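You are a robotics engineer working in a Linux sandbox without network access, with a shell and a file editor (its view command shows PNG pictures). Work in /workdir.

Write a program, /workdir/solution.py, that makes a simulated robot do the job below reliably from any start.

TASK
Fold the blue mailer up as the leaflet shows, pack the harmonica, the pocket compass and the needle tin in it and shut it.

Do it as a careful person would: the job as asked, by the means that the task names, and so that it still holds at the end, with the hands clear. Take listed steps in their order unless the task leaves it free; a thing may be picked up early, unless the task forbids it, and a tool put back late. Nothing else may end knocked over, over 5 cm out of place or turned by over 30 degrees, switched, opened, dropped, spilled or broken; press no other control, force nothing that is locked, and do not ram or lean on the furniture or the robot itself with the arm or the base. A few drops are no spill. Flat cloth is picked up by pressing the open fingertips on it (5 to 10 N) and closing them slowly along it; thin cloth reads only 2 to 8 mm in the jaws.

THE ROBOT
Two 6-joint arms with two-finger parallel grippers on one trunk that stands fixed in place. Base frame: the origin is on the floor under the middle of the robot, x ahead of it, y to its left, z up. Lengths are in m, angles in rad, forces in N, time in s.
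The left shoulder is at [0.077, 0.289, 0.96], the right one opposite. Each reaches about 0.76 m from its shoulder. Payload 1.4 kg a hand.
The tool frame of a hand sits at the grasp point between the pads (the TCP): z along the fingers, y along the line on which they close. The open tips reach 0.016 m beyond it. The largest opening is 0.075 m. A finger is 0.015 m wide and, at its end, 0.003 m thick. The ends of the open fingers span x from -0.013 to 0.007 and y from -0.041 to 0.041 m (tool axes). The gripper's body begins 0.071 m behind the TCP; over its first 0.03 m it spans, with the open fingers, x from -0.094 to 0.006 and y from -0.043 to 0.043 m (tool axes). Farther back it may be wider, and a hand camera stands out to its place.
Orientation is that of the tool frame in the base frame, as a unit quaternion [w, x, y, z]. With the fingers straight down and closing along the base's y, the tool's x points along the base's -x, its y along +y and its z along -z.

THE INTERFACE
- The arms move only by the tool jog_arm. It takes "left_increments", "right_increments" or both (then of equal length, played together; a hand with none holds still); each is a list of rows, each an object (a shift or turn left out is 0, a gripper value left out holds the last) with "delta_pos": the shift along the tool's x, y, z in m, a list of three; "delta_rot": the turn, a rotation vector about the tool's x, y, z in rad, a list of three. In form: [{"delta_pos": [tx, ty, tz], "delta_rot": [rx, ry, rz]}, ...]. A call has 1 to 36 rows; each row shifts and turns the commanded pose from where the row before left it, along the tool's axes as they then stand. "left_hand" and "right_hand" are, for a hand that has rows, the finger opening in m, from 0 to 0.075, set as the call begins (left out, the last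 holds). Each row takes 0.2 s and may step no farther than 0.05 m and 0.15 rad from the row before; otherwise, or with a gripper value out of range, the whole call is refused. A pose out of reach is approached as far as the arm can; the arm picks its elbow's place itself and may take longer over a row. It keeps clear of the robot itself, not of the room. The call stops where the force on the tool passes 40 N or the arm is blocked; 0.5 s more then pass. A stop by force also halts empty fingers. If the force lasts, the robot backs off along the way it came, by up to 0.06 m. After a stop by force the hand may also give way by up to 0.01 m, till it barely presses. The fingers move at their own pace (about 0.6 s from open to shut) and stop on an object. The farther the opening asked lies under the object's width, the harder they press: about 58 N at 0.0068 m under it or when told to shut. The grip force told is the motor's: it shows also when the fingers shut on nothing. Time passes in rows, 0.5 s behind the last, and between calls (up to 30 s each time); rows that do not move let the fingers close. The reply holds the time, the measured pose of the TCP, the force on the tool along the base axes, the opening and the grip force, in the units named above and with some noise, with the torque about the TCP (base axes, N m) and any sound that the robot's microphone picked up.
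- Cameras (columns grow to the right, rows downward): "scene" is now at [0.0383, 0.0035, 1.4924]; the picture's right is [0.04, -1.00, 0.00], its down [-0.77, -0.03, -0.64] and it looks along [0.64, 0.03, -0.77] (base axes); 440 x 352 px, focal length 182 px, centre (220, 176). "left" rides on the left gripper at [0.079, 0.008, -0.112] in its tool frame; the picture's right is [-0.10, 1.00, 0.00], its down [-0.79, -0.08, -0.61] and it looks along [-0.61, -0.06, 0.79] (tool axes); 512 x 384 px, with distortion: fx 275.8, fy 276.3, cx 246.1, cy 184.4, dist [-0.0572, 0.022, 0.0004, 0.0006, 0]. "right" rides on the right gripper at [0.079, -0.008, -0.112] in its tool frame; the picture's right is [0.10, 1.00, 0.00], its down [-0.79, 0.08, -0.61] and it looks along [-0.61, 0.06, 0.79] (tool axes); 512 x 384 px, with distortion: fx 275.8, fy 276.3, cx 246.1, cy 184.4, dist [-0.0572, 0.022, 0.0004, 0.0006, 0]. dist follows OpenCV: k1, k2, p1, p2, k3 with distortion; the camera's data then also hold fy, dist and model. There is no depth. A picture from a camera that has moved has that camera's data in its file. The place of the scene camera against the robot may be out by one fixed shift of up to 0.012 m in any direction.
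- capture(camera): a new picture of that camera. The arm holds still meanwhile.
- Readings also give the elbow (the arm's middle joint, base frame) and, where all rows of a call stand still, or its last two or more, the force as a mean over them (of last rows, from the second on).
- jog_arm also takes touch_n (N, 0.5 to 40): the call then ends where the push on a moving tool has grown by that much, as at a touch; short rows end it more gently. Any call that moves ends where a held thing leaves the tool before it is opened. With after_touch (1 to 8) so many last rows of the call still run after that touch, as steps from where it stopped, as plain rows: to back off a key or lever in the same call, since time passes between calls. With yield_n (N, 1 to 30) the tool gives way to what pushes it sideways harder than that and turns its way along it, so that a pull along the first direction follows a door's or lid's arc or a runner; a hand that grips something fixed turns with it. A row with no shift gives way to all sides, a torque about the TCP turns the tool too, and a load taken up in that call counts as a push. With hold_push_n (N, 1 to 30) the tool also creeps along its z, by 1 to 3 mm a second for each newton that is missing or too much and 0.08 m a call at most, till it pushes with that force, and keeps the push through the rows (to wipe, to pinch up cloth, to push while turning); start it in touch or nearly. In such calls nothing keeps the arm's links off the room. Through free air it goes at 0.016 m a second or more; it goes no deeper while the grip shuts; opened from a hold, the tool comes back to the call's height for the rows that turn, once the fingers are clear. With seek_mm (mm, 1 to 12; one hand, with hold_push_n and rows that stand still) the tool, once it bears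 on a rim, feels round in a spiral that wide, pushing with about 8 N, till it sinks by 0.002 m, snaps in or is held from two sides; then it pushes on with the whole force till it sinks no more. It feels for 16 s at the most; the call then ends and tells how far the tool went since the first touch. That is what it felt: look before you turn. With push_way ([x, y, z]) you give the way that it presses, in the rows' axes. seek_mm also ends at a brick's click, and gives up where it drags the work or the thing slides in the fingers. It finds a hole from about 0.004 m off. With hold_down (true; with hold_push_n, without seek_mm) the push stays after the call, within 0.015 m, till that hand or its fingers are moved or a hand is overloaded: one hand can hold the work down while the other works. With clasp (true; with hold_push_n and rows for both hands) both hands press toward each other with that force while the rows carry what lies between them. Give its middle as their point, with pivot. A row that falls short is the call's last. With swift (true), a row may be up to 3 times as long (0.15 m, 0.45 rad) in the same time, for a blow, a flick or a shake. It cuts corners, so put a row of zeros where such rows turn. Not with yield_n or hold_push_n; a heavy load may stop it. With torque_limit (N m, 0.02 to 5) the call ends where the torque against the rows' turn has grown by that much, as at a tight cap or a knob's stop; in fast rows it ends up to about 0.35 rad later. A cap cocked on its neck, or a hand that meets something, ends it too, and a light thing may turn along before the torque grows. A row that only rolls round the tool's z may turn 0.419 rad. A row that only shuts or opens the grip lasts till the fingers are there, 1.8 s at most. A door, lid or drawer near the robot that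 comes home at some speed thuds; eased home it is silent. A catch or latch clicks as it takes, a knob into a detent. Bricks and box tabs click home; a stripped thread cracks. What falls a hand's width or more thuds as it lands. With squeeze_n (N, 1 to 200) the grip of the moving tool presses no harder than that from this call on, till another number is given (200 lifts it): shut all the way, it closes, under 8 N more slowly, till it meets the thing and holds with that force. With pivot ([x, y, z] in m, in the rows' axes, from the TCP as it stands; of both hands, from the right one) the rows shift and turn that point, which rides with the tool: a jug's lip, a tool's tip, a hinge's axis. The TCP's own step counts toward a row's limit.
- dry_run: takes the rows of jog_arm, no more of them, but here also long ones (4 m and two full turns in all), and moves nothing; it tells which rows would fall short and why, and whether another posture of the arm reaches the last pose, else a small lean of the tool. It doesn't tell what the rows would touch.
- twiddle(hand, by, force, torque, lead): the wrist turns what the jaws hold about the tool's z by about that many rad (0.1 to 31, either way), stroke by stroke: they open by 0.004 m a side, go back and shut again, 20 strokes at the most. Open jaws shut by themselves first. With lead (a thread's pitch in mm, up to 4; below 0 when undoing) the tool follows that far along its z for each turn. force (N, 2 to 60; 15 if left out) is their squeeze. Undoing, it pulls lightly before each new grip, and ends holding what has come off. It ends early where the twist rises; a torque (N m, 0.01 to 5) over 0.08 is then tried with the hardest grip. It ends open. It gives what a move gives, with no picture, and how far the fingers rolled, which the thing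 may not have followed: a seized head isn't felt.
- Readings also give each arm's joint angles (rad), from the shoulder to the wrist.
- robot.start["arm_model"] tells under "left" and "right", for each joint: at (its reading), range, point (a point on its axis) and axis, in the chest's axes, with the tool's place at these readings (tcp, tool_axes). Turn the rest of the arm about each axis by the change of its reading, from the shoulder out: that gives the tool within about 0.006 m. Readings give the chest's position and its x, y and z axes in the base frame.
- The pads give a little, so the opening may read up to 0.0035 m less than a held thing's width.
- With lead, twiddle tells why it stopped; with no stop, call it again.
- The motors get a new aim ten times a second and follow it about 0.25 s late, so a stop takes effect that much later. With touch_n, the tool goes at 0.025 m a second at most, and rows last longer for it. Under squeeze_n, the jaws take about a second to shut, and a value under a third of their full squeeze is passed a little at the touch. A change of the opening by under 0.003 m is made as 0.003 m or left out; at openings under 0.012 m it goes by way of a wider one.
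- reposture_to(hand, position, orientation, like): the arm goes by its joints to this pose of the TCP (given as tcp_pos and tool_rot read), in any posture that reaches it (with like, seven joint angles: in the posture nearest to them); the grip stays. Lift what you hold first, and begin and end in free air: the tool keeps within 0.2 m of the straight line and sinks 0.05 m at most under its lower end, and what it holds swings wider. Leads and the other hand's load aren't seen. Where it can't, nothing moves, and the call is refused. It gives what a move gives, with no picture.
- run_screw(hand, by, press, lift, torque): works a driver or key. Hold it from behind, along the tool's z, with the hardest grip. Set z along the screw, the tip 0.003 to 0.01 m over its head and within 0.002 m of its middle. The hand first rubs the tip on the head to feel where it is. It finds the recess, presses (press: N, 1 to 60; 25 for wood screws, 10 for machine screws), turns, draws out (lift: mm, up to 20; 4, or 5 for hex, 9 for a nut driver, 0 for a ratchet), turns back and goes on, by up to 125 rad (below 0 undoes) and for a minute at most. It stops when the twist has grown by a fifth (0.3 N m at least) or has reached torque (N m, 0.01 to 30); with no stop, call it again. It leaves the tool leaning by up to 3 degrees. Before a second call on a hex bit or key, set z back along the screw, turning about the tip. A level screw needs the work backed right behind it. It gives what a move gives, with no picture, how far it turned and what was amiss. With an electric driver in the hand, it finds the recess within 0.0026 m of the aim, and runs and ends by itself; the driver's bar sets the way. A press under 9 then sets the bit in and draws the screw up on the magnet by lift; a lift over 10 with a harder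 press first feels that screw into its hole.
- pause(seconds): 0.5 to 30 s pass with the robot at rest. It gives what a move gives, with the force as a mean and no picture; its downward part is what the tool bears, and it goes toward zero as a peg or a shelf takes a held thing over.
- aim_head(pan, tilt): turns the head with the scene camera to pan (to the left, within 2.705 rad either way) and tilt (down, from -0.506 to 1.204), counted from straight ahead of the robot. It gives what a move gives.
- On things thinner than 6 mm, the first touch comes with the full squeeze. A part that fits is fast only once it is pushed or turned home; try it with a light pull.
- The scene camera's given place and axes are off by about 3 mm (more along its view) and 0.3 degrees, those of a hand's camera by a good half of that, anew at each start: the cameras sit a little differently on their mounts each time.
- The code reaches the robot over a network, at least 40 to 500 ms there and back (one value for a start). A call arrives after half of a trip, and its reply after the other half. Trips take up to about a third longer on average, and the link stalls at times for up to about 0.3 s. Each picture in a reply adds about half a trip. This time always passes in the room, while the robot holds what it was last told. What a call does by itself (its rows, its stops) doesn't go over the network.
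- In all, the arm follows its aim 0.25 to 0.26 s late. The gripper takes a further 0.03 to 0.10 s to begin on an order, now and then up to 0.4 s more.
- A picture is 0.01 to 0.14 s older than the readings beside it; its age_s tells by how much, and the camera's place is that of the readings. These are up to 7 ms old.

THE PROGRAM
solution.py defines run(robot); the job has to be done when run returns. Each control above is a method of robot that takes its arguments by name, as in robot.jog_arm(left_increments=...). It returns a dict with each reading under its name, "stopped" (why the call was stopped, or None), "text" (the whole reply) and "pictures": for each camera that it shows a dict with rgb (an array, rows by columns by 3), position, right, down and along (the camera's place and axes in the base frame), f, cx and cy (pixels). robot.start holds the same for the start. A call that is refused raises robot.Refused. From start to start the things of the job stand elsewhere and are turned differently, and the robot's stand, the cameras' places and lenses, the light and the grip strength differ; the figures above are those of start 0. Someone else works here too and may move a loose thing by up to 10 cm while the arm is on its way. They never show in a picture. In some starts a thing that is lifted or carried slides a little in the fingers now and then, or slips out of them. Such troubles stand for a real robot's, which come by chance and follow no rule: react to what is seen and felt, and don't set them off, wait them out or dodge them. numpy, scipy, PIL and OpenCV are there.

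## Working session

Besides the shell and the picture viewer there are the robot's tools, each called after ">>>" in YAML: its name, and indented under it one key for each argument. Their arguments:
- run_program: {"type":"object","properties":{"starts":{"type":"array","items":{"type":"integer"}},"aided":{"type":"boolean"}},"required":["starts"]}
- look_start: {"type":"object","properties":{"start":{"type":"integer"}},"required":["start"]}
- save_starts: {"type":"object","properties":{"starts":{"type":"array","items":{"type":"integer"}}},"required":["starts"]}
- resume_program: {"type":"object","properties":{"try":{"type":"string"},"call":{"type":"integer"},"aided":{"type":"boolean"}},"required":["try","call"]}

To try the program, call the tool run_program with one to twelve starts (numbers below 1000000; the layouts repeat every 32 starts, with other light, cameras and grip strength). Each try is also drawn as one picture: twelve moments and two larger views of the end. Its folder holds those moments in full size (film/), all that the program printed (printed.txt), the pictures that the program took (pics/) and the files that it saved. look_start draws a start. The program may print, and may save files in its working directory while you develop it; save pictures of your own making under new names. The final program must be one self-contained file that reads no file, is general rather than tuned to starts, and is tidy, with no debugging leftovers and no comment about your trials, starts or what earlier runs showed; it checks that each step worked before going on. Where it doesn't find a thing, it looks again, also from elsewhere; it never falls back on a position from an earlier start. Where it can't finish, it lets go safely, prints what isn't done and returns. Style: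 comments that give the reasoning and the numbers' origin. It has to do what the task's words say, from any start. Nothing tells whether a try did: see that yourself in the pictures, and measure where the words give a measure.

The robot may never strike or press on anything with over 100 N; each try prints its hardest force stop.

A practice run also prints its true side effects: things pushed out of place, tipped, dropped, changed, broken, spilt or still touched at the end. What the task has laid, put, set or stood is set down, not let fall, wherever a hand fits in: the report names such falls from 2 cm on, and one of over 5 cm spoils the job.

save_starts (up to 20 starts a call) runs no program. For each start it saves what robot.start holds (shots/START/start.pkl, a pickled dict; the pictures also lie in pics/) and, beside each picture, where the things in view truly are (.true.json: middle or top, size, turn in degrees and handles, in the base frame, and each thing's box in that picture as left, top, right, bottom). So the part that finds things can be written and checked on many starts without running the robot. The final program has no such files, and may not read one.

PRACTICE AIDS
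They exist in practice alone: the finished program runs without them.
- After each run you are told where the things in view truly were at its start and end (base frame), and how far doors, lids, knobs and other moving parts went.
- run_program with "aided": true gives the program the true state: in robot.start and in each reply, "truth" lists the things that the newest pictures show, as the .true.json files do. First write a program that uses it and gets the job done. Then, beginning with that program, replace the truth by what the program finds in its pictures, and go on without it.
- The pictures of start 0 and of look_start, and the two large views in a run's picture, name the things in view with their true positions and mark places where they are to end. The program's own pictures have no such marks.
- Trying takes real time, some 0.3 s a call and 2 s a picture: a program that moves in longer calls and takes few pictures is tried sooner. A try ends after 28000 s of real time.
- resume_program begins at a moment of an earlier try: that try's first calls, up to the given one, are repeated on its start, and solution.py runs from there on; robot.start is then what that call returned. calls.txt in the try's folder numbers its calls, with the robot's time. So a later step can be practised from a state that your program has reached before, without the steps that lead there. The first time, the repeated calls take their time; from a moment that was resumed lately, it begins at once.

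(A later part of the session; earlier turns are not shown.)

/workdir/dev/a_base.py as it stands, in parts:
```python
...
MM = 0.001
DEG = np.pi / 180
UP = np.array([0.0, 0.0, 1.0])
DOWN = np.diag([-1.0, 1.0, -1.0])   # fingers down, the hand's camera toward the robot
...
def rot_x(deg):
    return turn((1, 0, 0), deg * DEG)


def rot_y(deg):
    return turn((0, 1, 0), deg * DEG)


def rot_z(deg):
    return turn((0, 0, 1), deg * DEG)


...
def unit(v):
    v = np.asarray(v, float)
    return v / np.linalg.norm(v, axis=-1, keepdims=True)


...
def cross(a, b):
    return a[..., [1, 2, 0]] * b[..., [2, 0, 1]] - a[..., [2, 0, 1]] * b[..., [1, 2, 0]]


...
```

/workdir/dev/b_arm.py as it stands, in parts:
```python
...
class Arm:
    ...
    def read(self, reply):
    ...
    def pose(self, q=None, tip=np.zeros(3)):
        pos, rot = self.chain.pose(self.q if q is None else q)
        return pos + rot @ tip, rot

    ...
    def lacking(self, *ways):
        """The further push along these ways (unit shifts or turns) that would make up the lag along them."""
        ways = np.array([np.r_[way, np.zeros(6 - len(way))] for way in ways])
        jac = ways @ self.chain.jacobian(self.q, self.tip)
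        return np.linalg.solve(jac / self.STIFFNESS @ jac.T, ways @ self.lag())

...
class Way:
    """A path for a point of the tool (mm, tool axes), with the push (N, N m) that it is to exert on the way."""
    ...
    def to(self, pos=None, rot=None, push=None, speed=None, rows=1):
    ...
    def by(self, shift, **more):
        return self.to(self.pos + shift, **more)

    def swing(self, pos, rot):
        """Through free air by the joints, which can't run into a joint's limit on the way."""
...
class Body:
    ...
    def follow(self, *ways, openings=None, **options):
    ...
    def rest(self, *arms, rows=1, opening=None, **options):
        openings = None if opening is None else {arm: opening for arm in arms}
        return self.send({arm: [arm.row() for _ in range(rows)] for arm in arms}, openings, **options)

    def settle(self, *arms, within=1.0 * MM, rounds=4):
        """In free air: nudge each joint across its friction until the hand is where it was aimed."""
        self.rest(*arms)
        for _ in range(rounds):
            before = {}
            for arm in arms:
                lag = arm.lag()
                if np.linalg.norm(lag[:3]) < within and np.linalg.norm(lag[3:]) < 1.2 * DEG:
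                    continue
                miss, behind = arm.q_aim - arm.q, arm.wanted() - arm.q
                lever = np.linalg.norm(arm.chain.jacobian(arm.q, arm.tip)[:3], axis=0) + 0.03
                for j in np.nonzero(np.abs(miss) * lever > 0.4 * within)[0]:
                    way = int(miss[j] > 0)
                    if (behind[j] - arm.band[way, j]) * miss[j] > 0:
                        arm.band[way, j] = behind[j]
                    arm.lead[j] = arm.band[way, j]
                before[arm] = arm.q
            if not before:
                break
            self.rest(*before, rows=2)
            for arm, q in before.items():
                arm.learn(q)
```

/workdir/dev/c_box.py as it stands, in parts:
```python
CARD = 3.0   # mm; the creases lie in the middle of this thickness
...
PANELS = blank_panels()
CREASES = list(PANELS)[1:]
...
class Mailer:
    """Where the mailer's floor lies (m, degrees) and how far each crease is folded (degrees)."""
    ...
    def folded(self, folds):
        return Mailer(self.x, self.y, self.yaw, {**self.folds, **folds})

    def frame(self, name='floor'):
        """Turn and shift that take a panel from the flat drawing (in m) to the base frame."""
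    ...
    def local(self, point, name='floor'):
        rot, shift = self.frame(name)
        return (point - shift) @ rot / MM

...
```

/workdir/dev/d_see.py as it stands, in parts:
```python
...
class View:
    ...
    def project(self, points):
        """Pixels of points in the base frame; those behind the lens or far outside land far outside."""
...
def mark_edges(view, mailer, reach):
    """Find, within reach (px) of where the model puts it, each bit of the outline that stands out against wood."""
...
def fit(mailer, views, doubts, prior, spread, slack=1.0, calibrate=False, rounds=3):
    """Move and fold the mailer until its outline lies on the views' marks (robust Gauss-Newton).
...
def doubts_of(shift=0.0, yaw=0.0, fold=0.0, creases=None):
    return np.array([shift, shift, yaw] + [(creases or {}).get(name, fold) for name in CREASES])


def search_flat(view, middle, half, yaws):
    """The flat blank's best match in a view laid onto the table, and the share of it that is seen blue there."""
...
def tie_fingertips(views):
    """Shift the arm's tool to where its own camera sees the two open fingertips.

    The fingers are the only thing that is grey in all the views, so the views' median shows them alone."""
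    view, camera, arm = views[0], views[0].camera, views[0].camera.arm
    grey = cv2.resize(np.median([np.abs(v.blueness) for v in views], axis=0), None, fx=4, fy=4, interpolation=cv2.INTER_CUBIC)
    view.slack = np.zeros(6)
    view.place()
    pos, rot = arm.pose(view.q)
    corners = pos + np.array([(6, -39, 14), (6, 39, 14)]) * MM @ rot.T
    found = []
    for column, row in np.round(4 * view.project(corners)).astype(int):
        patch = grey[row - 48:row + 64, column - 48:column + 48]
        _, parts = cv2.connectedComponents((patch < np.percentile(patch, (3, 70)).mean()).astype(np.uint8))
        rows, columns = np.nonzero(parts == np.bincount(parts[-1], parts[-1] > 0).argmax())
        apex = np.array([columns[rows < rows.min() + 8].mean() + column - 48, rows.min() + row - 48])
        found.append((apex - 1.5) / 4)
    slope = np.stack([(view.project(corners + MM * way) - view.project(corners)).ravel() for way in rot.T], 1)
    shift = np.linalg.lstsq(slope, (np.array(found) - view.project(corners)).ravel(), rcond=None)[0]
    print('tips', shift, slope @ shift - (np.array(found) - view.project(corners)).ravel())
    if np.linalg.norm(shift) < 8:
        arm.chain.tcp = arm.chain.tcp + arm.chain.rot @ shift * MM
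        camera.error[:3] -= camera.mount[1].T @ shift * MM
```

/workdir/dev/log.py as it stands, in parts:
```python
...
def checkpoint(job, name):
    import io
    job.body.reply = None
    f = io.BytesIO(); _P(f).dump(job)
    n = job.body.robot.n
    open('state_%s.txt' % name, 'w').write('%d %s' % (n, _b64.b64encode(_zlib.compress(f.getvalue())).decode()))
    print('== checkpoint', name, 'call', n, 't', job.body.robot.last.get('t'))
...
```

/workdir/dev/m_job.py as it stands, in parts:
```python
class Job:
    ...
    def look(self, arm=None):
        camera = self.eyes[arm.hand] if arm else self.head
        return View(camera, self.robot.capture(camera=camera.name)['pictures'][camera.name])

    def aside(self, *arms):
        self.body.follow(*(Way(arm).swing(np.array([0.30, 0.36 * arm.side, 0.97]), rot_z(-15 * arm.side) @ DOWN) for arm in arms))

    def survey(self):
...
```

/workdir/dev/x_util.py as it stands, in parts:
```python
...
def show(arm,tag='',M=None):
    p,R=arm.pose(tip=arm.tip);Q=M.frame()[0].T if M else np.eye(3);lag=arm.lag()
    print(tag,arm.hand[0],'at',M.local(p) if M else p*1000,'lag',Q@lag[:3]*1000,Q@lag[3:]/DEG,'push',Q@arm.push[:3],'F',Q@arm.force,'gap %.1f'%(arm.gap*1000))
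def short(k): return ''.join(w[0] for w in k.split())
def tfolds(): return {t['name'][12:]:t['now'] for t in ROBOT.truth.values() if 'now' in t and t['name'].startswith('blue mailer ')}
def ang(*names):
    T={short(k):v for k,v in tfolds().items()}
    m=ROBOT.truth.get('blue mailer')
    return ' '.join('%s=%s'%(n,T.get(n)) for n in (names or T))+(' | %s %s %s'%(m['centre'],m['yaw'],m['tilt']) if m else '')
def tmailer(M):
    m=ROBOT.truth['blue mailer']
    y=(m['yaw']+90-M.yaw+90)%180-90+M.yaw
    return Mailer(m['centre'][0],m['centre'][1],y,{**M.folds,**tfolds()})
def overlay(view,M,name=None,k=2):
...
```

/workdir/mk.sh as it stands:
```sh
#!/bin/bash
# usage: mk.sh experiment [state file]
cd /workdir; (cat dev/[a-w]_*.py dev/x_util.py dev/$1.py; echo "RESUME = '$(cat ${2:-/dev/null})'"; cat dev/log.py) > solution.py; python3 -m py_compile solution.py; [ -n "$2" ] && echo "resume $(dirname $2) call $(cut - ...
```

```bash
cd /workdir && python3 - <<'E'
p='/workdir/dev/d_see.py';s=open(p).read()
s=s.replace("    print('tips', shift, slope @ shift - (np.array(found) - view.project(corners)).ravel())\n","")
open(p,'w').write(s)
p='/workdir/dev/b_arm.py';s=open(p).read()
s=s.replace('''    def settle(self,''','''    def catch_up(self, arm, *ways, within=0.8 * MM, rounds=8, gain=0.8, most=14.0):
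        """In contact: push on along these ways until the working point is where it was aimed."""
        ways = [np.r_[way, np.zeros(6 - len(way))] for way in ways]
        for _ in range(rounds):
            if np.abs(np.array(ways) @ (arm.lag() * [1, 1, 1, 0.1, 0.1, 0.1])).max() < within:
                return True
            arm.push = arm.push + gain * arm.lacking(*ways) @ ways
            if np.abs(np.array(ways) @ arm.push).max() > most:
                break
            self.rest(arm, rows=2)
        return False

    def settle(self,''')
open(p,'w').write(s)
E
cat >> dev/m_job.py <<'E'

    # ---- looking at the mailer

    def measure(self, *arms, shift=4 * MM, yaw=2.0, creases=None, fold=0.5, reach=(8, 5, 3)):
        """Fit the mailer anew to pictures by these hands (None: the head)."""
        views, prior = [self.look(arm) for arm in arms], self.box.folded({})
        for pixels in reach:
            for view in views:
                mark_edges(view, self.box, pixels if view.camera.arm else max(2, pixels // 2))
            doubts = fit(self.box, views, doubts_of(shift, yaw, fold, creases), prior, pixels / 4)
        self.views = views
        return doubts

    def hand(self, arm, lean=0.0, pitch=0.0, spin=0.0):
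        """A hand's orientation, square to the mailer: its wrist leans to its own side and pitches toward the robot."""
        square = (self.box.yaw + 45) % 90 - 45
        return rot_z(square) @ rot_x(-lean * arm.side) @ rot_y(-pitch) @ rot_z(-spin * arm.side) @ DOWN

    def outreach(self, arm, point):
        """Fingers down with the camera toward the arm's foot, pitched as far as the reach needs."""
        away = point[:2] - arm.chain.point[0, :2]
        pitch = np.interp(np.linalg.norm(away), (0.40, 0.63), (5, 42))
        return rot_z(np.arctan2(away[1], away[0]) / DEG) @ rot_y(-pitch) @ DOWN

    # ---- sliding the flat blank

    def slide(self, goal):
        """One stroke: a fingertip of each hand presses on the blank and both carry it to the goal."""
        box, body = self.box, self.body
        stages = [Mailer(*(np.array([box.x, box.y, box.yaw]) * (1 - s) + s * np.array([goal.x, goal.y, goal.yaw])))
                  for s in np.linspace(0, 1, 5)]
        spots = np.array([(u, v, CARD) for u in range(-100, 251, 10) for v in range(-200, 201, 10)
                          if abs(v) <= (200 if abs(u) <= 30 else 110 if abs(u) <= 80 else 60)])
        tracks = np.array([stage.point(spots) for stage in stages])
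        paths = {}
        for arm in self.arms:
            cost = np.linalg.norm(tracks[..., :2] - (0.40, 0.17 * arm.side), axis=2).max(0)
            cost += 5 * np.maximum(0.35 - tracks[..., 0].min(0), 0)
            paths[arm] = tracks[:, cost.argmin()]
        tip = (4, 0, 14)
        body.follow(*(Way(arm, tip).swing(path[0] + 0.05 * UP, self.outreach(arm, path[0])).by(-0.042 * UP, speed=0.012)
                      for arm, path in paths.items()), openings=dict.fromkeys(self.arms, 0.0))
        body.follow(*(Way(arm, tip).to(path[0], speed=0.004).to(push=-7 * UP, rows=2) for arm, path in paths.items()))
        ways = [Way(arm, tip) for arm in paths]
        rows = int(max(np.linalg.norm(path[1] - path[0]) for path in paths.values()) / 0.008) + 1
        for way, path in zip(ways, paths.values()):
            way.to(push=-7 * UP + 4 * unit(path[1] - path[0]), rows=2)
            for before, point in zip(path, path[1:]):
                way.to(point, self.outreach(way.arm, point), push=-7 * UP + 4 * unit(point - before), rows=rows)
        body.follow(*ways)
        for arm in self.arms: show(arm, 'slid')
        lags = [arm.lag()[:3] * (1, 1, 0) for arm in self.arms]
        ways = [Way(arm, tip) for arm in self.arms]
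        body.follow(*(way.by(-lag, push=-7 * UP, rows=2).to(push=np.zeros(3), rows=2).by(0.05 * UP, speed=0.012) for way, lag in zip(ways, lags)))
        self.box = goal

    def find_flat(self):
        view = self.look()
        self.box, share = search_flat(view, (self.box.x, self.box.y), 0.1, self.box.yaw + np.arange(-30, 31, 3))
        self.measure(None, shift=0.02, yaw=5, fold=0)

    # ---- folding

    def hold(self, arm, spot, panel='floor', lean=35, pitch=10, force=20):
        """Press the shut fingers on a panel that lies on the table."""
        point = self.box.point((*spot, CARD), panel)
        rot, tip = self.hand(arm, lean, pitch), (5, 3 * arm.side, 14)
        self.body.follow(Way(arm, tip).swing(point + 0.1 * UP, rot).to(point + 0.012 * UP, speed=0.02), openings={arm: 0})
        self.body.settle(arm, within=2 * MM, rounds=2)
        self.body.follow(Way(arm, tip).to(point, speed=0.005).to(push=-force * UP, rows=3))

    def unhold(self, arm):
        lag = arm.lag()[:3] * (1, 1, 0)
        self.body.follow(Way(arm, arm.tip / MM).by(-lag, push=np.zeros(3), rows=3).by(0.1 * UP, speed=0.02))
E
cat > dev/e2.py <<'E'
def stat(J,*n):
    T=tmailer(J.box);M=J.box
    print('   est %.1f %.1f %.1f'%(M.x*1e3,M.y*1e3,M.yaw),' '.join('%s=%.1f'%(short(k),v) for k,v in M.folds.items() if abs(v)>3),'\n   tru %.0f %.0f %.0f'%(T.x*1e3,T.y*1e3,T.yaw),' '.join('%s=%.1f'%(short(k),v) for k,v in T.folds.items() if abs(v)>1))
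def main(J):
    J.survey();checkpoint(J,'survey');stat(J)
    J.slide(Mailer(0.40,-0.04,90));J.aside(*J.arms);J.find_flat();stat(J)
    checkpoint(J,'placed')
E
./mk.sh e2
```

```text
(no output)
```

>>> run_program:
  starts: [24]
  aided: true

```text
start 24: the program ran to its end; ended at 100 s after 73 calls; force stops 0; side effects: none; picture: runs/020_start24/film.png
truly, at the start (base frame, m): blue mailer middle [0.516, 0.025, 0.741], turned 5.0 degrees; harmonica middle [0.409, -0.269, 0.748], turned -166.0 degrees; blue mailer inside top [0.515, 0.029, 0.743], turned 5.0 degrees; pocket compass middle [0.431, -0.373, 0.748], turned -74.0 degrees; needle tin middle [0.592, 0.411, 0.748], turned -175.0 degrees; blue mailer left front ear middle [0.416, -0.067, 0.741], turned to -0.0 degrees (shut 90.0, open 0.0); blue mailer left inner wall middle [0.328, 0.007, 0.741], turned to -0.0 degrees (shut 90.0, open 0.0); blue mailer left wall top middle [0.362, 0.01, 0.741], turned to -0.0 degrees (shut 90.0, open 0.0); blue mailer left outer wall middle [0.396, 0.013, 0.741], turned to -0.0 degrees (shut 90.0, open 0.0); blue mailer front wall middle [0.524, -0.058, 0.741], turned to 0.0 degrees (shut 90.0, open 0.0); blue mailer left back ear middle [0.401, 0.096, 0.741], turned to 0.0 degrees (shut 90.0, open 0.0); blue mailer left lid wing middle [0.401, 0.179, 0.741], turned to 0.0 degrees (shut 90.0, open 0.0); blue mailer back wall middle [0.508, 0.107, 0.741], turned to -0.0 degrees (shut 90.0, open 0.0); blue mailer lid middle [0.5, 0.188, 0.741], turned to -0.0 degrees (shut 90.0, open 0.0); blue mailer right front ear middle [0.63, -0.047, 0.741], turned to -0.0 degrees (shut 90.0, open 0.0); blue mailer tuck flap middle [0.493,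 0.266, 0.741], turned to -0.0 degrees (shut 90.0, open 0.0)
truly, at the end (base frame, m): blue mailer middle [0.42, -0.027, 0.742], turned 4.0 degrees; harmonica middle [0.409, -0.269, 0.748], turned -166.0 degrees; blue mailer inside top [0.42, -0.023, 0.743], turned 4.0 degrees; pocket compass middle [0.431, -0.373, 0.748], turned -74.0 degrees; needle tin middle [0.592, 0.411, 0.748], turned -175.0 degrees; blue mailer tuck flap middle [0.404, 0.214, 0.742], turned to 0.2 degrees (shut 90.0, open 0.0); copper shield can middle [0.405, -0.57, 0.773], turned -90.0 degrees; blue mailer left lid wing middle [0.31, 0.13, 0.742], turned to 0.2 degrees (shut 90.0, open 0.0); blue mailer left front ear middle [0.318, -0.116, 0.742], turned to 0.0 degrees (shut 90.0, open 0.0); blue mailer lid middle [0.409, 0.137, 0.741], turned to 0.0 degrees (shut 90.0, open 0.0); blue mailer front wall middle [0.426, -0.11, 0.742], turned to -0.2 degrees (shut 90.0, open 0.0); silvered amplifier tube middle [0.527, -0.582, 0.79], turned -90.0 degrees; copper shield can middle [0.405, -0.66, 0.773], turned -90.0 degrees; blue mailer right lid wing middle [0.509, 0.143, 0.742], turned to 0.3 degrees (shut 90.0, open 0.0); silvered amplifier tube middle [0.593, -0.549, 0.79], turned -90.0 degrees; blue mailer left back ear middle [0.308, 0.047, 0.742], turned to 0.2 degrees (shut 90.0, open 0.0)
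truly, parts that move: blue mailer left front ear turns from 90 (shut) to 0 (open) degrees: -0 at the start, -0 to -0 on the way, 0 at the end; blue mailer left inner wall turns from 90 (shut) to 0 (open) degrees: -0 at the start, -0 to -0 on the way, 0 at the end; blue mailer left wall top turns from 90 (shut) to 0 (open) degrees: -0 at the start, -0 to -0 on the way, 0 at the end; blue mailer left outer wall turns from 90 (shut) to 0 (open) degrees: -0 at the start, -0 to -0 on the way, 0 at the end; blue mailer front wall turns from 90 (shut) to 0 (open) degrees: 0 at the start, -0.2 to 0 on the way, -0.2 at the end; blue mailer left back ear turns from 90 (shut) to 0 (open) degrees: 0 at the start, 0 to 0.2 on the way, 0.2 at the end; blue mailer left lid wing turns from 90 (shut) to 0 (open) degrees: 0 at the start, 0 to 0.2 on the way, 0.2 at the end; blue mailer back wall turns from 90 (shut) to 0 (open) degrees: -0 at the start, -0 to 0.1 on the way, 0.1 at the end
the left hand cannot reach [0.5 0.2 0.9] (48 mm)
the right hand cannot reach [ 0.5 -0.1  0.9] (72 mm)
== checkpoint survey call 66 t 83.1
   est 515.5 24.1 95.5  
   tru 516 25 95 
slid l at [342.2 138.5 743.4] lag [ 7.8  1.5 -0.4] [ 0.5 -1.2 -0.3] push [-3.4 -2.1 -7. ] F [3.  0.7 6. ] gap 0.0
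slid r at [ 338.7 -146.2  744.3] lag [11.3  6.2 -1.3] [ 1.  -2.2  0.5] push [-3.6 -1.7 -7. ] F [3.6 2.1 6.7] gap 0.0
   est 414.8 -29.3 93.7  
   tru 420 -27 94 
== checkpoint placed call 73 t None
```

```bash
cd /workdir && cat >> dev/m_job.py <<'E'

    def lift(self, arm, crease, spot, angle, moment, pitch=0.0):
        """Raise a flat panel: a pad presses end-on against its cut edge and carries it up by friction."""
        body, panel = self.body, PANELS[crease]
        gap = 30
        rot, tip = self.hand(arm, 15, pitch), (1, gap / 2 * arm.side, 13)
        spot = np.array([*spot, 1.0])
        radius = (spot - panel.hinge) @ panel.outward
        body.follow(Way(arm, tip).swing(self.box.point(spot + 10 * panel.outward + 70 * UP, crease), rot), openings={arm: gap * MM})
        body.settle(arm, within=3 * MM, rounds=1)
        self.measure(arm, shift=8 * MM, yaw=3)
        box = self.box
        outward = box.way(panel.outward, crease)
        start = box.point(spot, crease)
        body.follow(Way(arm, tip).to(start + 0.009 * (outward + UP), self.hand(arm, 15, pitch), speed=0.015))
        body.settle(arm, within=2 * MM, rounds=2)
        body.follow(Way(arm, tip).to(start + 0.007 * outward, push=-2.5 * UP, speed=0.004).to(start, push=-1.5 * UP, speed=0.003)
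                    .to(push=-7 * outward, rows=3))
        show(arm, 'on edge', box)
        for chunk in ((1, 2, 4, 6, 8, 11, 14, 17, 20), (24, 28, 32, 36, 40), (44, 48, 52, 56, 60), (64, 68, 72, 76, 80)):
            way = Way(arm, tip)
            for fold in chunk:
                if fold <= angle:
                    bent = box.folded({crease: fold})
                    along, normal = bent.way(panel.outward, crease), bent.way(UP, crease)
                    deeper = np.interp(fold, (40, 70), (0, 10))
                    push = normal * moment / (radius * MM) * min(1, fold / 15) - along * np.interp(fold, (20, 70), (7, 1))
                    way.to(bent.point(spot - deeper * panel.outward, crease), push=push)
            if way.steps:
                body.follow(way)
                show(arm, 'lift %d' % fold, box)
                if fold < 50: self.look(arm)
                print('      ', ang(short(crease)))
        self.box = box.folded({crease: angle - 16})
        normal = box.folded({crease: angle}).way(UP, crease)
        lag = arm.lag()[:3]
        body.follow(Way(arm, tip).by(-lag, push=np.zeros(3), rows=3).by(-0.02 * normal, speed=0.01).by(0.05 * unit(rot @ (0, 0, -1)), speed=0.02),
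                    openings={arm: 0.06})
E
cat > dev/e3.py <<'E'
def stat(J,*n):
    T=tmailer(J.box);M=J.box
    print('   est %.1f %.1f %.1f'%(M.x*1e3,M.y*1e3,M.yaw),' '.join('%s=%.1f'%(short(k),v) for k,v in M.folds.items() if abs(v)>3),'\n   tru %.0f %.0f %.0f'%(T.x*1e3,T.y*1e3,T.yaw),' '.join('%s=%.1f'%(short(k),v) for k,v in T.folds.items() if abs(v)>1))
def main(J):
    L,R=J.arms
    J.hold(L,(-10,25));show(L,'hold',J.box)
    J.lift(R,'front wall',(-114.3,25),80,0.22);stat(J)
    J.measure(R,creases={'front wall':10});stat(J);overlay(J.views[0],J.box,'o_1.png')
    checkpoint(J,'lifted')
E
./mk.sh e3 runs/020_start24/state_placed.txt; tail -3 runs/020_start24/calls.txt
```

```text
resume runs/020_start24 call 73
71 99.4 s jog_arm
72 99.7 s capture
73 100.0 s capture
```

>>> resume_program:
  try: "runs/020_start24"
  call: 73
  aided: true

```text
start 24: the program ran to its end; ended at 133 s after 21 calls; force stops 0; side effects: order box is still touched; picture: runs/021_start24/film.png
truly, at the start (base frame, m): blue mailer middle [0.516, 0.025, 0.741], turned 5.0 degrees; harmonica middle [0.409, -0.269, 0.748], turned -166.0 degrees; blue mailer inside top [0.515, 0.029, 0.743], turned 5.0 degrees; pocket compass middle [0.431, -0.373, 0.748], turned -74.0 degrees; needle tin middle [0.592, 0.411, 0.748], turned -175.0 degrees; blue mailer left front ear middle [0.416, -0.067, 0.741], turned to -0.0 degrees (shut 90.0, open 0.0); blue mailer left inner wall middle [0.328, 0.007, 0.741], turned to -0.0 degrees (shut 90.0, open 0.0); blue mailer left wall top middle [0.362, 0.01, 0.741], turned to -0.0 degrees (shut 90.0, open 0.0); blue mailer left outer wall middle [0.396, 0.013, 0.741], turned to -0.0 degrees (shut 90.0, open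 0.0); blue mailer front wall middle [0.524, -0.058, 0.741], turned to 0.0 degrees (shut 90.0, open 0.0); blue mailer left back ear middle [0.401, 0.096, 0.741], turned to 0.0 degrees (shut 90.0, open 0.0); blue mailer left lid wing middle [0.401, 0.179, 0.741], turned to 0.0 degrees (shut 90.0, open 0.0); blue mailer back wall middle [0.508, 0.107, 0.741], turned to -0.0 degrees (shut 90.0, open 0.0); blue mailer lid middle [0.5, 0.188, 0.741], turned to -0.0 degrees (shut 90.0, open 0.0); blue mailer right front ear middle [0.63, -0.047, 0.741], turned to -0.0 degrees (shut 90.0, open 0.0); blue mailer tuck flap middle [0.493, 0.266, 0.741], turned to -0.0 degrees (shut 90.0, open 0.0)
truly, at the end (base frame, m): blue mailer middle [0.42, -0.027, 0.741], turned 4.0 degrees; harmonica middle [0.409, -0.269, 0.748], turned -166.0 degrees; blue mailer inside top [0.42, -0.023, 0.743], turned 4.0 degrees; pocket compass middle [0.431, -0.373, 0.748], turned -74.0 degrees; needle tin middle [0.592, 0.411, 0.748], turned -175.0 degrees; blue mailer front wall middle [0.426, -0.11, 0.742], turned to 0.2 degrees (shut 90.0, open 0.0); blue mailer back wall middle [0.415, 0.056, 0.742], turned to 0.0 degrees (shut 90.0, open 0.0); blue mailer left outer wall middle [0.3, -0.035, 0.741], turned to 0.0 degrees (shut 90.0, open 0.0); blue mailer left front ear middle [0.318, -0.116, 0.742], turned to 0.0 degrees (shut 90.0, open 0.0); blue mailer left back ear middle [0.308, 0.047, 0.742], turned to 0.2 degrees (shut 90.0, open 0.0); blue mailer left wall top middle [0.266, -0.038, 0.742], turned to 0.0 degrees (shut 90.0, open 0.0); blue mailer right outer wall middle [0.54, -0.019, 0.741], turned to 0.0 degrees (shut 90.0, open 0.0); blue mailer right front ear middle [0.533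, -0.102, 0.742], turned to 0.1 degrees (shut 90.0, open 0.0); blue mailer right back ear middle [0.522, 0.061, 0.742], turned to 0.2 degrees (shut 90.0, open 0.0); blue mailer left inner wall middle [0.232, -0.04, 0.742], turned to -0.0 degrees (shut 90.0, open 0.0); blue mailer lid middle [0.409, 0.137, 0.742], turned to -0.0 degrees (shut 90.0, open 0.0)
truly, parts that move: blue mailer left front ear turns from 90 (shut) to 0 (open) degrees: -0 at the start, -0 to -0 on the way, 0 at the end; blue mailer left inner wall turns from 90 (shut) to 0 (open) degrees: -0 at the start, -0 to -0 on the way, -0 at the end; blue mailer left wall top turns from 90 (shut) to 0 (open) degrees: -0 at the start, -0 to -0 on the way, 0 at the end; blue mailer left outer wall turns from 90 (shut) to 0 (open) degrees: -0 at the start, -0 to -0 on the way, 0 at the end; blue mailer front wall turns from 90 (shut) to 0 (open) degrees: 0 at the start, -0.2 to 0.2 on the way, 0.2 at the end; blue mailer left back ear turns from 90 (shut) to 0 (open) degrees: 0 at the start, 0 to 0.2 on the way, 0.2 at the end; blue mailer left lid wing turns from 90 (shut) to 0 (open) degrees: 0 at the start, 0 to 0.2 on the way, 0.2 at the end; blue mailer back wall turns from 90 (shut) to 0 (open) degrees: -0 at the start, -0 to 0.1 on the way, 0 at the end
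hold l at [-6.8 29.6 -3.9] lag [-3.2 -4.5  6.9] [-1.2  0.7 -0.1] push [  0.   0. -20.] F [ 2.5  0.2 21.7] gap 0.0
on edge r at [-112.3   20.7    3.2] lag [-2.   4.4 -2.3] [0.6 0.2 0.2] push [ 7. -0.  0.] F [-5.9  2.6  1.9] gap 30.4
lift 20 r at [-81.8  21.1  31.4] lag [-28.9   3.9  -8.9] [ 0.9  4.8 -0.8] push [ 7.8 -0.   0.9] F [ 0.4 -0.2 -0.4] gap 30.0
       fw=0.2 | [0.42, -0.027, 0.741] 4.0 0
lift 40 r at [-70.9  20.4  48.9] lag [-29.1   4.6  -7.4] [ 0.9  6.3 -0.6] push [ 5.8  0.  -0.3] F [ 0.7 -0.4 -1.5] gap 30.0
       fw=0.2 | [0.42, -0.027, 0.741] 4.0 0
lift 60 r at [-58.1  21.4  57.5] lag [-21.9   3.6  -7.6] [ 0.9  4.6 -0.6] push [ 4.1 -0.  -0.2] F [-1.4  0.7 -0.1] gap 30.0
       fw=0.2 | [0.42, -0.027, 0.741] 4.0 0
lift 80 r at [-43.4  22.2  57.7] lag [-17.7   2.8  -4.2] [ 0.5  4.  -0.3] push [ 3.6 -0.  -0.4] F [-1.6  2.1 -0.5] gap 30.0
       fw=0.2 | [0.42, -0.027, 0.741] 4.0 0
   !! hands near: 9 mm
   est 420.3 -29.2 93.9 fw=64.0 
   tru 420 -27 94 
   est 420.1 -29.0 93.8 fw=64.0 
   tru 420 -27 94 
== checkpoint lifted call 94 t None
```

```bash
cd /workdir && python3 - <<'E'
p='/workdir/dev/x_util.py';s=open(p).read()
s+='''def stat(J,*n):
    T=tmailer(J.box);M=J.box
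    print('   est %.1f %.1f %.1f'%(M.x*1e3,M.y*1e3,M.yaw),' '.join('%s=%.1f'%(short(k),v) for k,v in M.folds.items() if abs(v)>3),'\\n   tru %.0f %.0f %.0f'%(T.x*1e3,T.y*1e3,T.yaw),' '.join('%s=%.1f'%(short(k),v) for k,v in T.folds.items() if abs(v)>1))
def brief(arm,tag,M,*names):
    p,R=arm.pose(tip=arm.tip);Q=M.frame()[0].T
    print(tag,M.local(p),'F',Q@arm.force,' '.join('%s'%tfolds().get(n) for n in CREASES if short(n) in names))
'''
open(p,'w').write(s)
E
cat > dev/e3.py <<'E'
def main(J):
    L,R=J.arms;B=body=J.body;arm=R;crease='front wall';panel=PANELS[crease]
    J.hold(L,(-10,25),force=26);show(L,'hold',J.box)
    for lean,A in((3,12),(15,12)):
        rot,tip=J.hand(arm,lean,0),(1,15*arm.side,14)
        spot=np.array([-114.3,25,0])
        body.follow(Way(arm, tip).swing(J.box.point(spot + 10 * panel.outward + 70 * UP, crease), rot), openings={arm: 0.03})
        body.settle(arm, within=3 * MM, rounds=1)
        J.measure(arm, shift=8 * MM, yaw=3);box=J.box
        outward = box.way(panel.outward, crease);start = box.point(spot, crease)
        body.follow(Way(arm, tip).to(start + 0.009 * (outward + UP), speed=0.015));body.settle(arm, within=2 * MM, rounds=2)
        body.follow(Way(arm, tip).to(start + 0.007 * outward, push=-4 * UP, speed=0.004));brief(arm,'down',box)
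        body.follow(Way(arm, tip).to(start, push=-4 * UP-3*outward, speed=0.003));brief(arm,'in',box)
        body.follow(Way(arm, tip).to(push=-4 * UP-A*outward, rows=3));brief(arm,'push',box,'fw');J.look(arm)
        body.follow(Way(arm, tip).to(push=-A*outward, rows=3));brief(arm,'free',box,'fw')
        for fold in(1,2,3,4,6,9,12):
            bent = box.folded({crease: fold})
            along, normal = bent.way(panel.outward, crease), bent.way(UP, crease)
            body.follow(Way(arm,tip).to(bent.point(spot,crease),push=normal*3.5*min(1,fold/15)-A*along));brief(arm,fold,box,'fw')
            if arm.lag()[:3]@outward>0.015: break
        J.look(arm)
        body.follow(Way(arm,tip).to(push=np.zeros(3),rows=3).by(0.03*outward,speed=.01).by(0.05*UP))
E
./mk.sh e3 runs/020_start24/state_placed.txt
```

```text
resume runs/020_start24 call 73
```

>>> resume_program:
  try: "runs/020_start24"
  call: 73
  aided: true

```text
start 24: the program ran to its end; ended at 158 s after 48 calls; force stops 0; side effects: order box is still touched; picture: runs/022_start24/film.png
truly, at the start (base frame, m): blue mailer middle [0.516, 0.025, 0.741], turned 5.0 degrees; harmonica middle [0.409, -0.269, 0.748], turned -166.0 degrees; blue mailer inside top [0.515, 0.029, 0.743], turned 5.0 degrees; pocket compass middle [0.431, -0.373, 0.748], turned -74.0 degrees; needle tin middle [0.592, 0.411, 0.748], turned -175.0 degrees; blue mailer left front ear middle [0.416, -0.067, 0.741], turned to -0.0 degrees (shut 90.0, open 0.0); blue mailer left inner wall middle [0.328, 0.007, 0.741], turned to -0.0 degrees (shut 90.0, open 0.0); blue mailer left wall top middle [0.362, 0.01, 0.741], turned to -0.0 degrees (shut 90.0, open 0.0); blue mailer left outer wall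 middle [0.396, 0.013, 0.741], turned to -0.0 degrees (shut 90.0, open 0.0); blue mailer front wall middle [0.524, -0.058, 0.741], turned to 0.0 degrees (shut 90.0, open 0.0); blue mailer left back ear middle [0.401, 0.096, 0.741], turned to 0.0 degrees (shut 90.0, open 0.0); blue mailer left lid wing middle [0.401, 0.179, 0.741], turned to 0.0 degrees (shut 90.0, open 0.0); blue mailer back wall middle [0.508, 0.107, 0.741], turned to -0.0 degrees (shut 90.0, open 0.0); blue mailer lid middle [0.5, 0.188, 0.741], turned to -0.0 degrees (shut 90.0, open 0.0); blue mailer right front ear middle [0.63, -0.047, 0.741], turned to -0.0 degrees (shut 90.0, open 0.0); blue mailer tuck flap middle [0.493, 0.266, 0.741], turned to -0.0 degrees (shut 90.0, open 0.0)
truly, at the end (base frame, m): blue mailer middle [0.42, -0.027, 0.741], turned 4.0 degrees; harmonica middle [0.409, -0.269, 0.748], turned -166.0 degrees; blue mailer inside top [0.42, -0.023, 0.743], turned 4.0 degrees; pocket compass middle [0.431, -0.373, 0.748], turned -74.0 degrees; needle tin middle [0.592, 0.411, 0.748], turned -175.0 degrees; blue mailer front wall middle [0.426, -0.109, 0.742], turned to 0.5 degrees (shut 90.0, open 0.0); blue mailer back wall middle [0.415, 0.056, 0.741], turned to 0.0 degrees (shut 90.0, open 0.0); blue mailer left outer wall middle [0.301, -0.035, 0.742], turned to 0.0 degrees (shut 90.0, open 0.0); blue mailer left front ear middle [0.318, -0.115, 0.742], turned to 0.0 degrees (shut 90.0, open 0.0); blue mailer left back ear middle [0.308, 0.048, 0.742], turned to 0.2 degrees (shut 90.0, open 0.0); blue mailer left wall top middle [0.266, -0.037, 0.742], turned to 0.0 degrees (shut 90.0, open 0.0); blue mailer right outer wall middle [0.54, -0.019, 0.741], turned to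 0.0 degrees (shut 90.0, open 0.0); blue mailer right front ear middle [0.533, -0.101, 0.742], turned to 0.0 degrees (shut 90.0, open 0.0); blue mailer right back ear middle [0.522, 0.062, 0.742], turned to 0.2 degrees (shut 90.0, open 0.0); blue mailer left inner wall middle [0.232, -0.039, 0.742], turned to -0.0 degrees (shut 90.0, open 0.0); blue mailer lid middle [0.409, 0.138, 0.742], turned to -0.0 degrees (shut 90.0, open 0.0)
truly, parts that move: blue mailer left front ear turns from 90 (shut) to 0 (open) degrees: -0 at the start, -0 to -0 on the way, 0 at the end; blue mailer left inner wall turns from 90 (shut) to 0 (open) degrees: -0 at the start, -0 to -0 on the way, -0 at the end; blue mailer left wall top turns from 90 (shut) to 0 (open) degrees: -0 at the start, -0 to -0 on the way, 0 at the end; blue mailer left outer wall turns from 90 (shut) to 0 (open) degrees: -0 at the start, -0 to -0 on the way, 0 at the end; blue mailer front wall turns from 90 (shut) to 0 (open) degrees: 0 at the start, -0.2 to 7.2 on the way, 0.5 at the end; blue mailer left back ear turns from 90 (shut) to 0 (open) degrees: 0 at the start, 0 to 0.2 on the way, 0.2 at the end; blue mailer left lid wing turns from 90 (shut) to 0 (open) degrees: 0 at the start, 0 to 0.2 on the way, 0.2 at the end; blue mailer back wall turns from 90 (shut) to 0 (open) degrees: -0 at the start, -0 to 0.1 on the way, 0 at the end
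hold l at [-5.8 30.4 -4.6] lag [-4.2 -5.4  7.6] [-1.3  0.9 -0.1] push [  0.   0. -26.] F [ 0.7 -0.  22. ] gap 0.0
down [-123.5   23.3    2.1] F [-1.6  1.4  7. ] 
in [-121.5   23.4    2.5] F [-5.5  1.3  6.1] 
push [-109.2   22.2    2.3] F [-10.5   1.3   6. ] 0.0
free [-109.1   22.1    2.7] F [-11.6   1.1   3. ] 0.0
1 [-109.2   22.     2.3] F [-11.4   0.9   0.2] 0.0
2 [-109.2   21.9    2.6] F [-10.8   1.8  -0.8] 0.0
3 [-108.9   21.7    2.8] F [-9.6  0.1 -1. ] 0.1
4 [-108.8   21.7    3. ] F [-10.7  -0.1  -0.8] 0.2
6 [-108.9   21.9    3.7] F [-10.8   0.1  -1.4] 0.6
9 [-108.6   21.8    6.4] F [-9.6  0.3 -2.2] 2.9
12 [-108.5   21.8    8.9] F [-10.2  -0.1  -2. ] 5.3
down [-123.5   25.8    1.2] F [-2.  -0.8  9.3] 
in [-121.7   25.5    1.5] F [-5.7  2.5  9.5] 
push [-111.    24.2    1.9] F [-11.2   3.2   7.6] 0.4
free [-110.6   24.1    2.4] F [-11.2   1.4   4.4] 0.4
1 [-110.6   24.2    2.3] F [-11.3   1.8   1.3] 0.4
2 [-110.4   24.1    2.6] F [-10.1   0.6  -0.1] 0.4
3 [-110.6   23.8    3. ] F [-10.8   0.6  -1.6] 0.4
4 [-110.6   23.8    3.2] F [-11.5   0.6  -1.4] 0.5
6 [-110.6   23.8    3.4] F [-10.5   1.   -1.5] 0.6
9 [-110.1   23.7    5.5] F [-11.5   1.4  -1.7] 2.6
12 [-109.8   23.8   10.4] F [-9.9 -0.  -1.4] 7.2
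```

```bash
cd /workdir && python3 - <<'E'
p='/workdir/dev/m_job.py';s=open(p).read()
s=s[:s.index("    def lift(")]
s+='''    def lift(self, arm, crease, spot, angle, moment, pitch=0.0, end_on=13.0, lean=8):
        """Raise a flat panel: a pad presses end-on against its cut edge and carries it up by friction."""
        body, panel = self.body, PANELS[crease]
        gap = 30
        tip = (1, gap / 2 * arm.side, 14)
        spot = np.array([*spot, 0.0])
        radius = (spot - panel.hinge) @ panel.outward
        body.follow(Way(arm, tip).swing(self.box.point(spot + 10 * panel.outward + 70 * UP, crease), self.hand(arm, lean, pitch)),
                    openings={arm: gap * MM})
        body.settle(arm, within=3 * MM, rounds=1)
        self.measure(arm, shift=8 * MM, yaw=3)
        box = self.box
        outward = box.way(panel.outward, crease)
        start = box.point(spot, crease)
        body.follow(Way(arm, tip).to(start + 0.007 * (outward + UP), self.hand(arm, lean, pitch), speed=0.015))
        body.settle(arm, within=2 * MM, rounds=2)
        body.follow(Way(arm, tip).to(start + 0.005 * outward, push=-3 * UP, speed=0.004)
                    .to(start, push=-3 * UP - 5 * outward, rows=3).to(push=-3 * UP - end_on * outward, rows=3).to(push=-end_on * outward, rows=2))
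        brief(arm, 'on edge', box)
        for chunk in np.split(np.r_[2:20:2, 20:90:4], (5, 9, 12, 15, 18, 21, 24)):
            way = Way(arm, tip)
            for fold in chunk[chunk <= angle]:
                bent = box.folded({crease: fold})
                along, normal = bent.way(panel.outward, crease), bent.way(UP, crease)
                deeper = np.interp(fold, (40, 70), (0, 10))
                push = normal * moment / (radius * MM) * min(1, fold / 15) - along * np.interp(fold, (20, 55, 70), (end_on, 4, 1))
                way.to(bent.point(spot - deeper * panel.outward, crease), push=push)
            if way.steps:
                body.follow(way)
                self.look(arm)
                brief(arm, 'lift %d' % fold, box, short(crease))
        self.box = box.folded({crease: angle - 16})
        normal = box.folded({crease: angle}).way(UP, crease)
        lag = arm.lag()[:3]
        body.follow(Way(arm, tip).by(-lag, push=np.zeros(3), rows=3).by(-0.015 * normal, speed=0.01).by(0.05 * UP, speed=0.02))
'''
open(p,'w').write(s)
E
cat > dev/e3.py <<'E'
def main(J):
    L,R=J.arms
    J.hold(L,(-5,25),force=26,lean=40)
    J.lift(R,'front wall',(-114.3,25),80,0.22)
    J.measure(R,creases={'front wall':10});stat(J);overlay(J.views[0],J.box,'o_1.png')
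    checkpoint(J,'lifted')
E
./mk.sh e3 runs/020_start24/state_placed.txt
```

```text
resume runs/020_start24 call 73
```

>>> resume_program:
  try: "runs/020_start24"
  call: 73
  aided: true

```text
start 24: the program ran to its end; ended at 138 s after 31 calls; force stops 0; side effects: order box is still touched; picture: runs/023_start24/film.png
truly, at the start (base frame, m): blue mailer middle [0.516, 0.025, 0.741], turned 5.0 degrees; harmonica middle [0.409, -0.269, 0.748], turned -166.0 degrees; blue mailer inside top [0.515, 0.029, 0.743], turned 5.0 degrees; pocket compass middle [0.431, -0.373, 0.748], turned -74.0 degrees; needle tin middle [0.592, 0.411, 0.748], turned -175.0 degrees; blue mailer left front ear middle [0.416, -0.067, 0.741], turned to -0.0 degrees (shut 90.0, open 0.0); blue mailer left inner wall middle [0.328, 0.007, 0.741], turned to -0.0 degrees (shut 90.0, open 0.0); blue mailer left wall top middle [0.362, 0.01, 0.741], turned to -0.0 degrees (shut 90.0, open 0.0); blue mailer left outer wall middle [0.396, 0.013, 0.741], turned to -0.0 degrees (shut 90.0, open 0.0); blue mailer front wall middle [0.524, -0.058, 0.741], turned to 0.0 degrees (shut 90.0, open 0.0); blue mailer left back ear middle [0.401, 0.096, 0.741], turned to 0.0 degrees (shut 90.0, open 0.0); blue mailer left lid wing middle [0.401, 0.179, 0.741], turned to 0.0 degrees (shut 90.0, open 0.0); blue mailer back wall middle [0.508, 0.107, 0.741], turned to -0.0 degrees (shut 90.0, open 0.0); blue mailer lid middle [0.5, 0.188, 0.741], turned to -0.0 degrees (shut 90.0, open 0.0); blue mailer right front ear middle [0.63, -0.047, 0.741], turned to -0.0 degrees (shut 90.0, open 0.0); blue mailer tuck flap middle [0.493, 0.266, 0.741], turned to -0.0 degrees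 (shut 90.0, open 0.0)
truly, at the end (base frame, m): blue mailer middle [0.42, -0.027, 0.741], turned 4.0 degrees; harmonica middle [0.409, -0.269, 0.748], turned -166.0 degrees; blue mailer inside top [0.42, -0.023, 0.743], turned 4.0 degrees; needle tin middle [0.592, 0.411, 0.748], turned -175.0 degrees; blue mailer back wall middle [0.415, 0.056, 0.741], turned to 0.0 degrees (shut 90.0, open 0.0); blue mailer front wall middle [0.426, -0.109, 0.747], turned to 10.6 degrees (shut 90.0, open 0.0); blue mailer left outer wall middle [0.301, -0.035, 0.741], turned to 0.0 degrees (shut 90.0, open 0.0); blue mailer left back ear middle [0.307, 0.047, 0.742], turned to 0.2 degrees (shut 90.0, open 0.0); blue mailer left front ear middle [0.318, -0.115, 0.747], turned to 0.0 degrees (shut 90.0, open 0.0); blue mailer left wall top middle [0.266, -0.037, 0.742], turned to 0.0 degrees (shut 90.0, open 0.0); blue mailer right outer wall middle [0.54, -0.019, 0.741], turned to 0.0 degrees (shut 90.0, open 0.0); blue mailer right back ear middle [0.522, 0.062, 0.742], turned to 0.2 degrees (shut 90.0, open 0.0); blue mailer right front ear middle [0.533, -0.101, 0.747], turned to 0.0 degrees (shut 90.0, open 0.0); blue mailer left inner wall middle [0.232, -0.04, 0.742], turned to -0.0 degrees (shut 90.0, open 0.0); blue mailer lid middle [0.409, 0.137, 0.742], turned to -0.0 degrees (shut 90.0, open 0.0); blue mailer left lid wing middle [0.309, 0.13, 0.742], turned to 0.2 degrees (shut 90.0, open 0.0)
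truly, parts that move: blue mailer left front ear turns from 90 (shut) to 0 (open) degrees: -0 at the start, -0 to -0 on the way, 0 at the end; blue mailer left inner wall turns from 90 (shut) to 0 (open) degrees: -0 at the start, -0 to -0 on the way, -0 at the end; blue mailer left wall top turns from 90 (shut) to 0 (open) degrees: -0 at the start, -0 to -0 on the way, 0 at the end; blue mailer left outer wall turns from 90 (shut) to 0 (open) degrees: -0 at the start, -0 to -0 on the way, 0 at the end; blue mailer front wall turns from 90 (shut) to 0 (open) degrees: 0 at the start, -0.2 to 32.4 on the way, 10.6 at the end; blue mailer left back ear turns from 90 (shut) to 0 (open) degrees: 0 at the start, 0 to 0.2 on the way, 0.2 at the end; blue mailer left lid wing turns from 90 (shut) to 0 (open) degrees: 0 at the start, 0 to 0.2 on the way, 0.2 at the end; blue mailer back wall turns from 90 (shut) to 0 (open) degrees: -0 at the start, -0 to 0.1 on the way, 0 at the end
on edge [-109.2   20.9    1.9] F [-11.8   2.6   1.9] 
lift 10 [-108.9   20.7    8.5] F [-11.3  -0.5  -2.1] 5.4
lift 18 [-107.8   20.5   14.4] F [-10.8   0.1  -1.6] 11.2
lift 28 [-106.3   21.    22.3] F [-11.2  -0.1  -1.4] 19.1
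lift 40 [-100.9   20.9   36.1] F [-8.7  0.4  0.7] 32.4
lift 52 [-59.8  20.2  47.2] F [ 0.2  1.2 -1.4] 10.6
lift 64 [-55.   19.7  52.3] F [-1.3  1.5  0.2] 10.6
lift 76 [-46.1  20.5  54.2] F [-0.3  1.9  0.8] 10.6
lift 80 [-43.3  20.7  54.7] F [-1.6  2.2  0.1] 10.6
   est 420.4 -28.7 93.8 fw=64.0 
   tru 420 -27 94 fw=10.6
== checkpoint lifted call 104 t None
```

```bash
cd /workdir && python3 - <<'E'
p='/workdir/dev/m_job.py';s=open(p).read()
s=s[:s.index("        for chunk in np.split(")]
s+='''        for chunk in np.split(np.r_[2:20:2, 20:90:3], (9, 16)):
            way = Way(arm, tip)
            for fold in chunk[chunk <= angle]:
                bent = box.folded({crease: fold})
                along, normal = bent.way(panel.outward, crease), bent.way(UP, crease)
                way.to(bent.point(spot, crease), push=normal * moment / (radius * MM) * min(1, fold / 15) - end_on * along)
            if way.steps:
                body.follow(way)
                self.look(arm)
                brief(arm, 'lift %d' % fold, box, short(crease))
        # Back down along the elastic part, so that the flap doesn't snap.
        way = Way(arm, tip)
        for back in (4, 8, 12, 16, 20):
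            bent = box.folded({crease: angle - back})
            along, normal = bent.way(panel.outward, crease), bent.way(UP, crease)
            way.to(bent.point(spot, crease), push=normal * moment / (radius * MM) * (1 - back / 20) - end_on * along)
        body.follow(way.to(push=np.zeros(3), rows=3).by(0.03 * along, speed=0.01).by(0.04 * UP, speed=0.02))
        self.box = box.folded({crease: angle - 24})

    def grip_of(self, arm, box, name, spot, pitch=0.0):
        """The pose of a hand that takes a panel by its faces from its free edge."""
        along, normal = -box.way(PANELS[name].outward, name), box.way(UP, name)
        across = cross(normal, along)
        normal, across = (normal, across) if across[0] < 0 else (-normal, -across)
        return box.point((*spot, CARD / 2), name), np.array([across, normal, along]).T @ rot_y(-pitch)

    def pinch(self, arm, name, spot, pitch=0.0, opening=0.04):
        body = self.body
        pos, rot = self.grip_of(arm, self.box, name, spot, pitch)
        body.follow(Way(arm, (0, 0, 14)).swing(pos - 0.06 * rot[:, 2], rot).to(pos, speed=0.015), openings={arm: opening})
        body.settle(arm, within=1.5 * MM, rounds=3)
        body.rest(arm, rows=3, opening=0)
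        self.held = name, self.box.local(pos, name), self.box.frame(name)[0].T @ rot

    def carry(self, arm, states, pivot, push=lambda box: np.zeros(3)):
        """Take the pinched panel through these states of the mailer; the push acts at a pivot on that panel."""
        name, spot, rot = self.held
        way = Way(arm, rot.T @ (np.array(pivot) - spot) + (0, 0, 14))
        for box in states:
            way.to(box.point(pivot, name), box.frame(name)[0] @ rot, push=push(box))
        self.body.follow(way)
        self.box = states[-1]

    def bend(self, arm, angle, moment, back=20):
        """Fold the pinched panel about its crease, which is pressed on the table."""
        name = self.held[0]
        panel, box = PANELS[name], self.box
        axis, start = box.way(panel.axis, name), box.folds[name]
        pivot = panel.hinge + panel.axis * ((self.held[1] - panel.hinge) @ panel.axis)
        self.carry(arm, [box.folded({name: a}) for a in np.linspace(start, angle, int(abs(angle - start) / 4) + 2)], pivot,
                   lambda b: np.r_[-6 * UP, axis * moment * min(1, (b.folds[name] - start) / 15)])
        show(arm, 'bent', box)
        self.body.catch_up(arm, np.r_[0, 0, 0, axis], most=0.6)
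        self.look(arm); show(arm, 'bent ' + ang(short(name)), box)
        self.carry(arm, [box.folded({name: angle - a}) for a in np.linspace(0, back, 6)], pivot,
                   lambda b: np.r_[-6 * UP, axis * moment * (1 - (angle - b.folds[name]) / back)])

    def let_go(self, arm, opening=0.03):
        body = self.body
        body.follow(Way(arm, arm.tip / MM).by(-arm.lag()[:3], push=np.zeros(6), rows=2))
        body.rest(arm, rows=2, opening=opening)
        way = Way(arm)
        body.follow(way.by(-0.05 * way.rot[:, 2], speed=0.015))
'''
open(p,'w').write(s)
p='/workdir/dev/x_util.py';s=open(p).read()
s+='''def cheat(J,*arms):
    for a in arms: J.look(a)
    J.box=J.box.folded(tfolds())
'''
open(p,'w').write(s)
E
cat > dev/e3.py <<'E'
def main(J):
    L,R=J.arms
    J.hold(L,(-5,25),force=26,lean=40)
    J.lift(R,'front wall',(-114.3,25),56,0.22)
    cheat(J,R);stat(J)
    J.unhold(L);J.aside(L,R)
    J.hold(R,(175,0),'lid',force=26,lean=40)
    J.lift(L,'tuck flap',(271.2,0),65,0.19)
    J.unhold(R);J.aside(R);cheat(J,L);stat(J)
    checkpoint(J,'lifted')
    J.pinch(L,'tuck flap',(250,0));show(L,'pinched')
    J.bend(L,118,0.19);J.let_go(L);cheat(J,L);stat(J)
    for k in range(3): J.robot.pause(seconds=10);cheat(J,L);print(ang('tf','fw'))
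E
./mk.sh e3 runs/020_start24/state_placed.txt
```

```text
resume runs/020_start24 call 73
```

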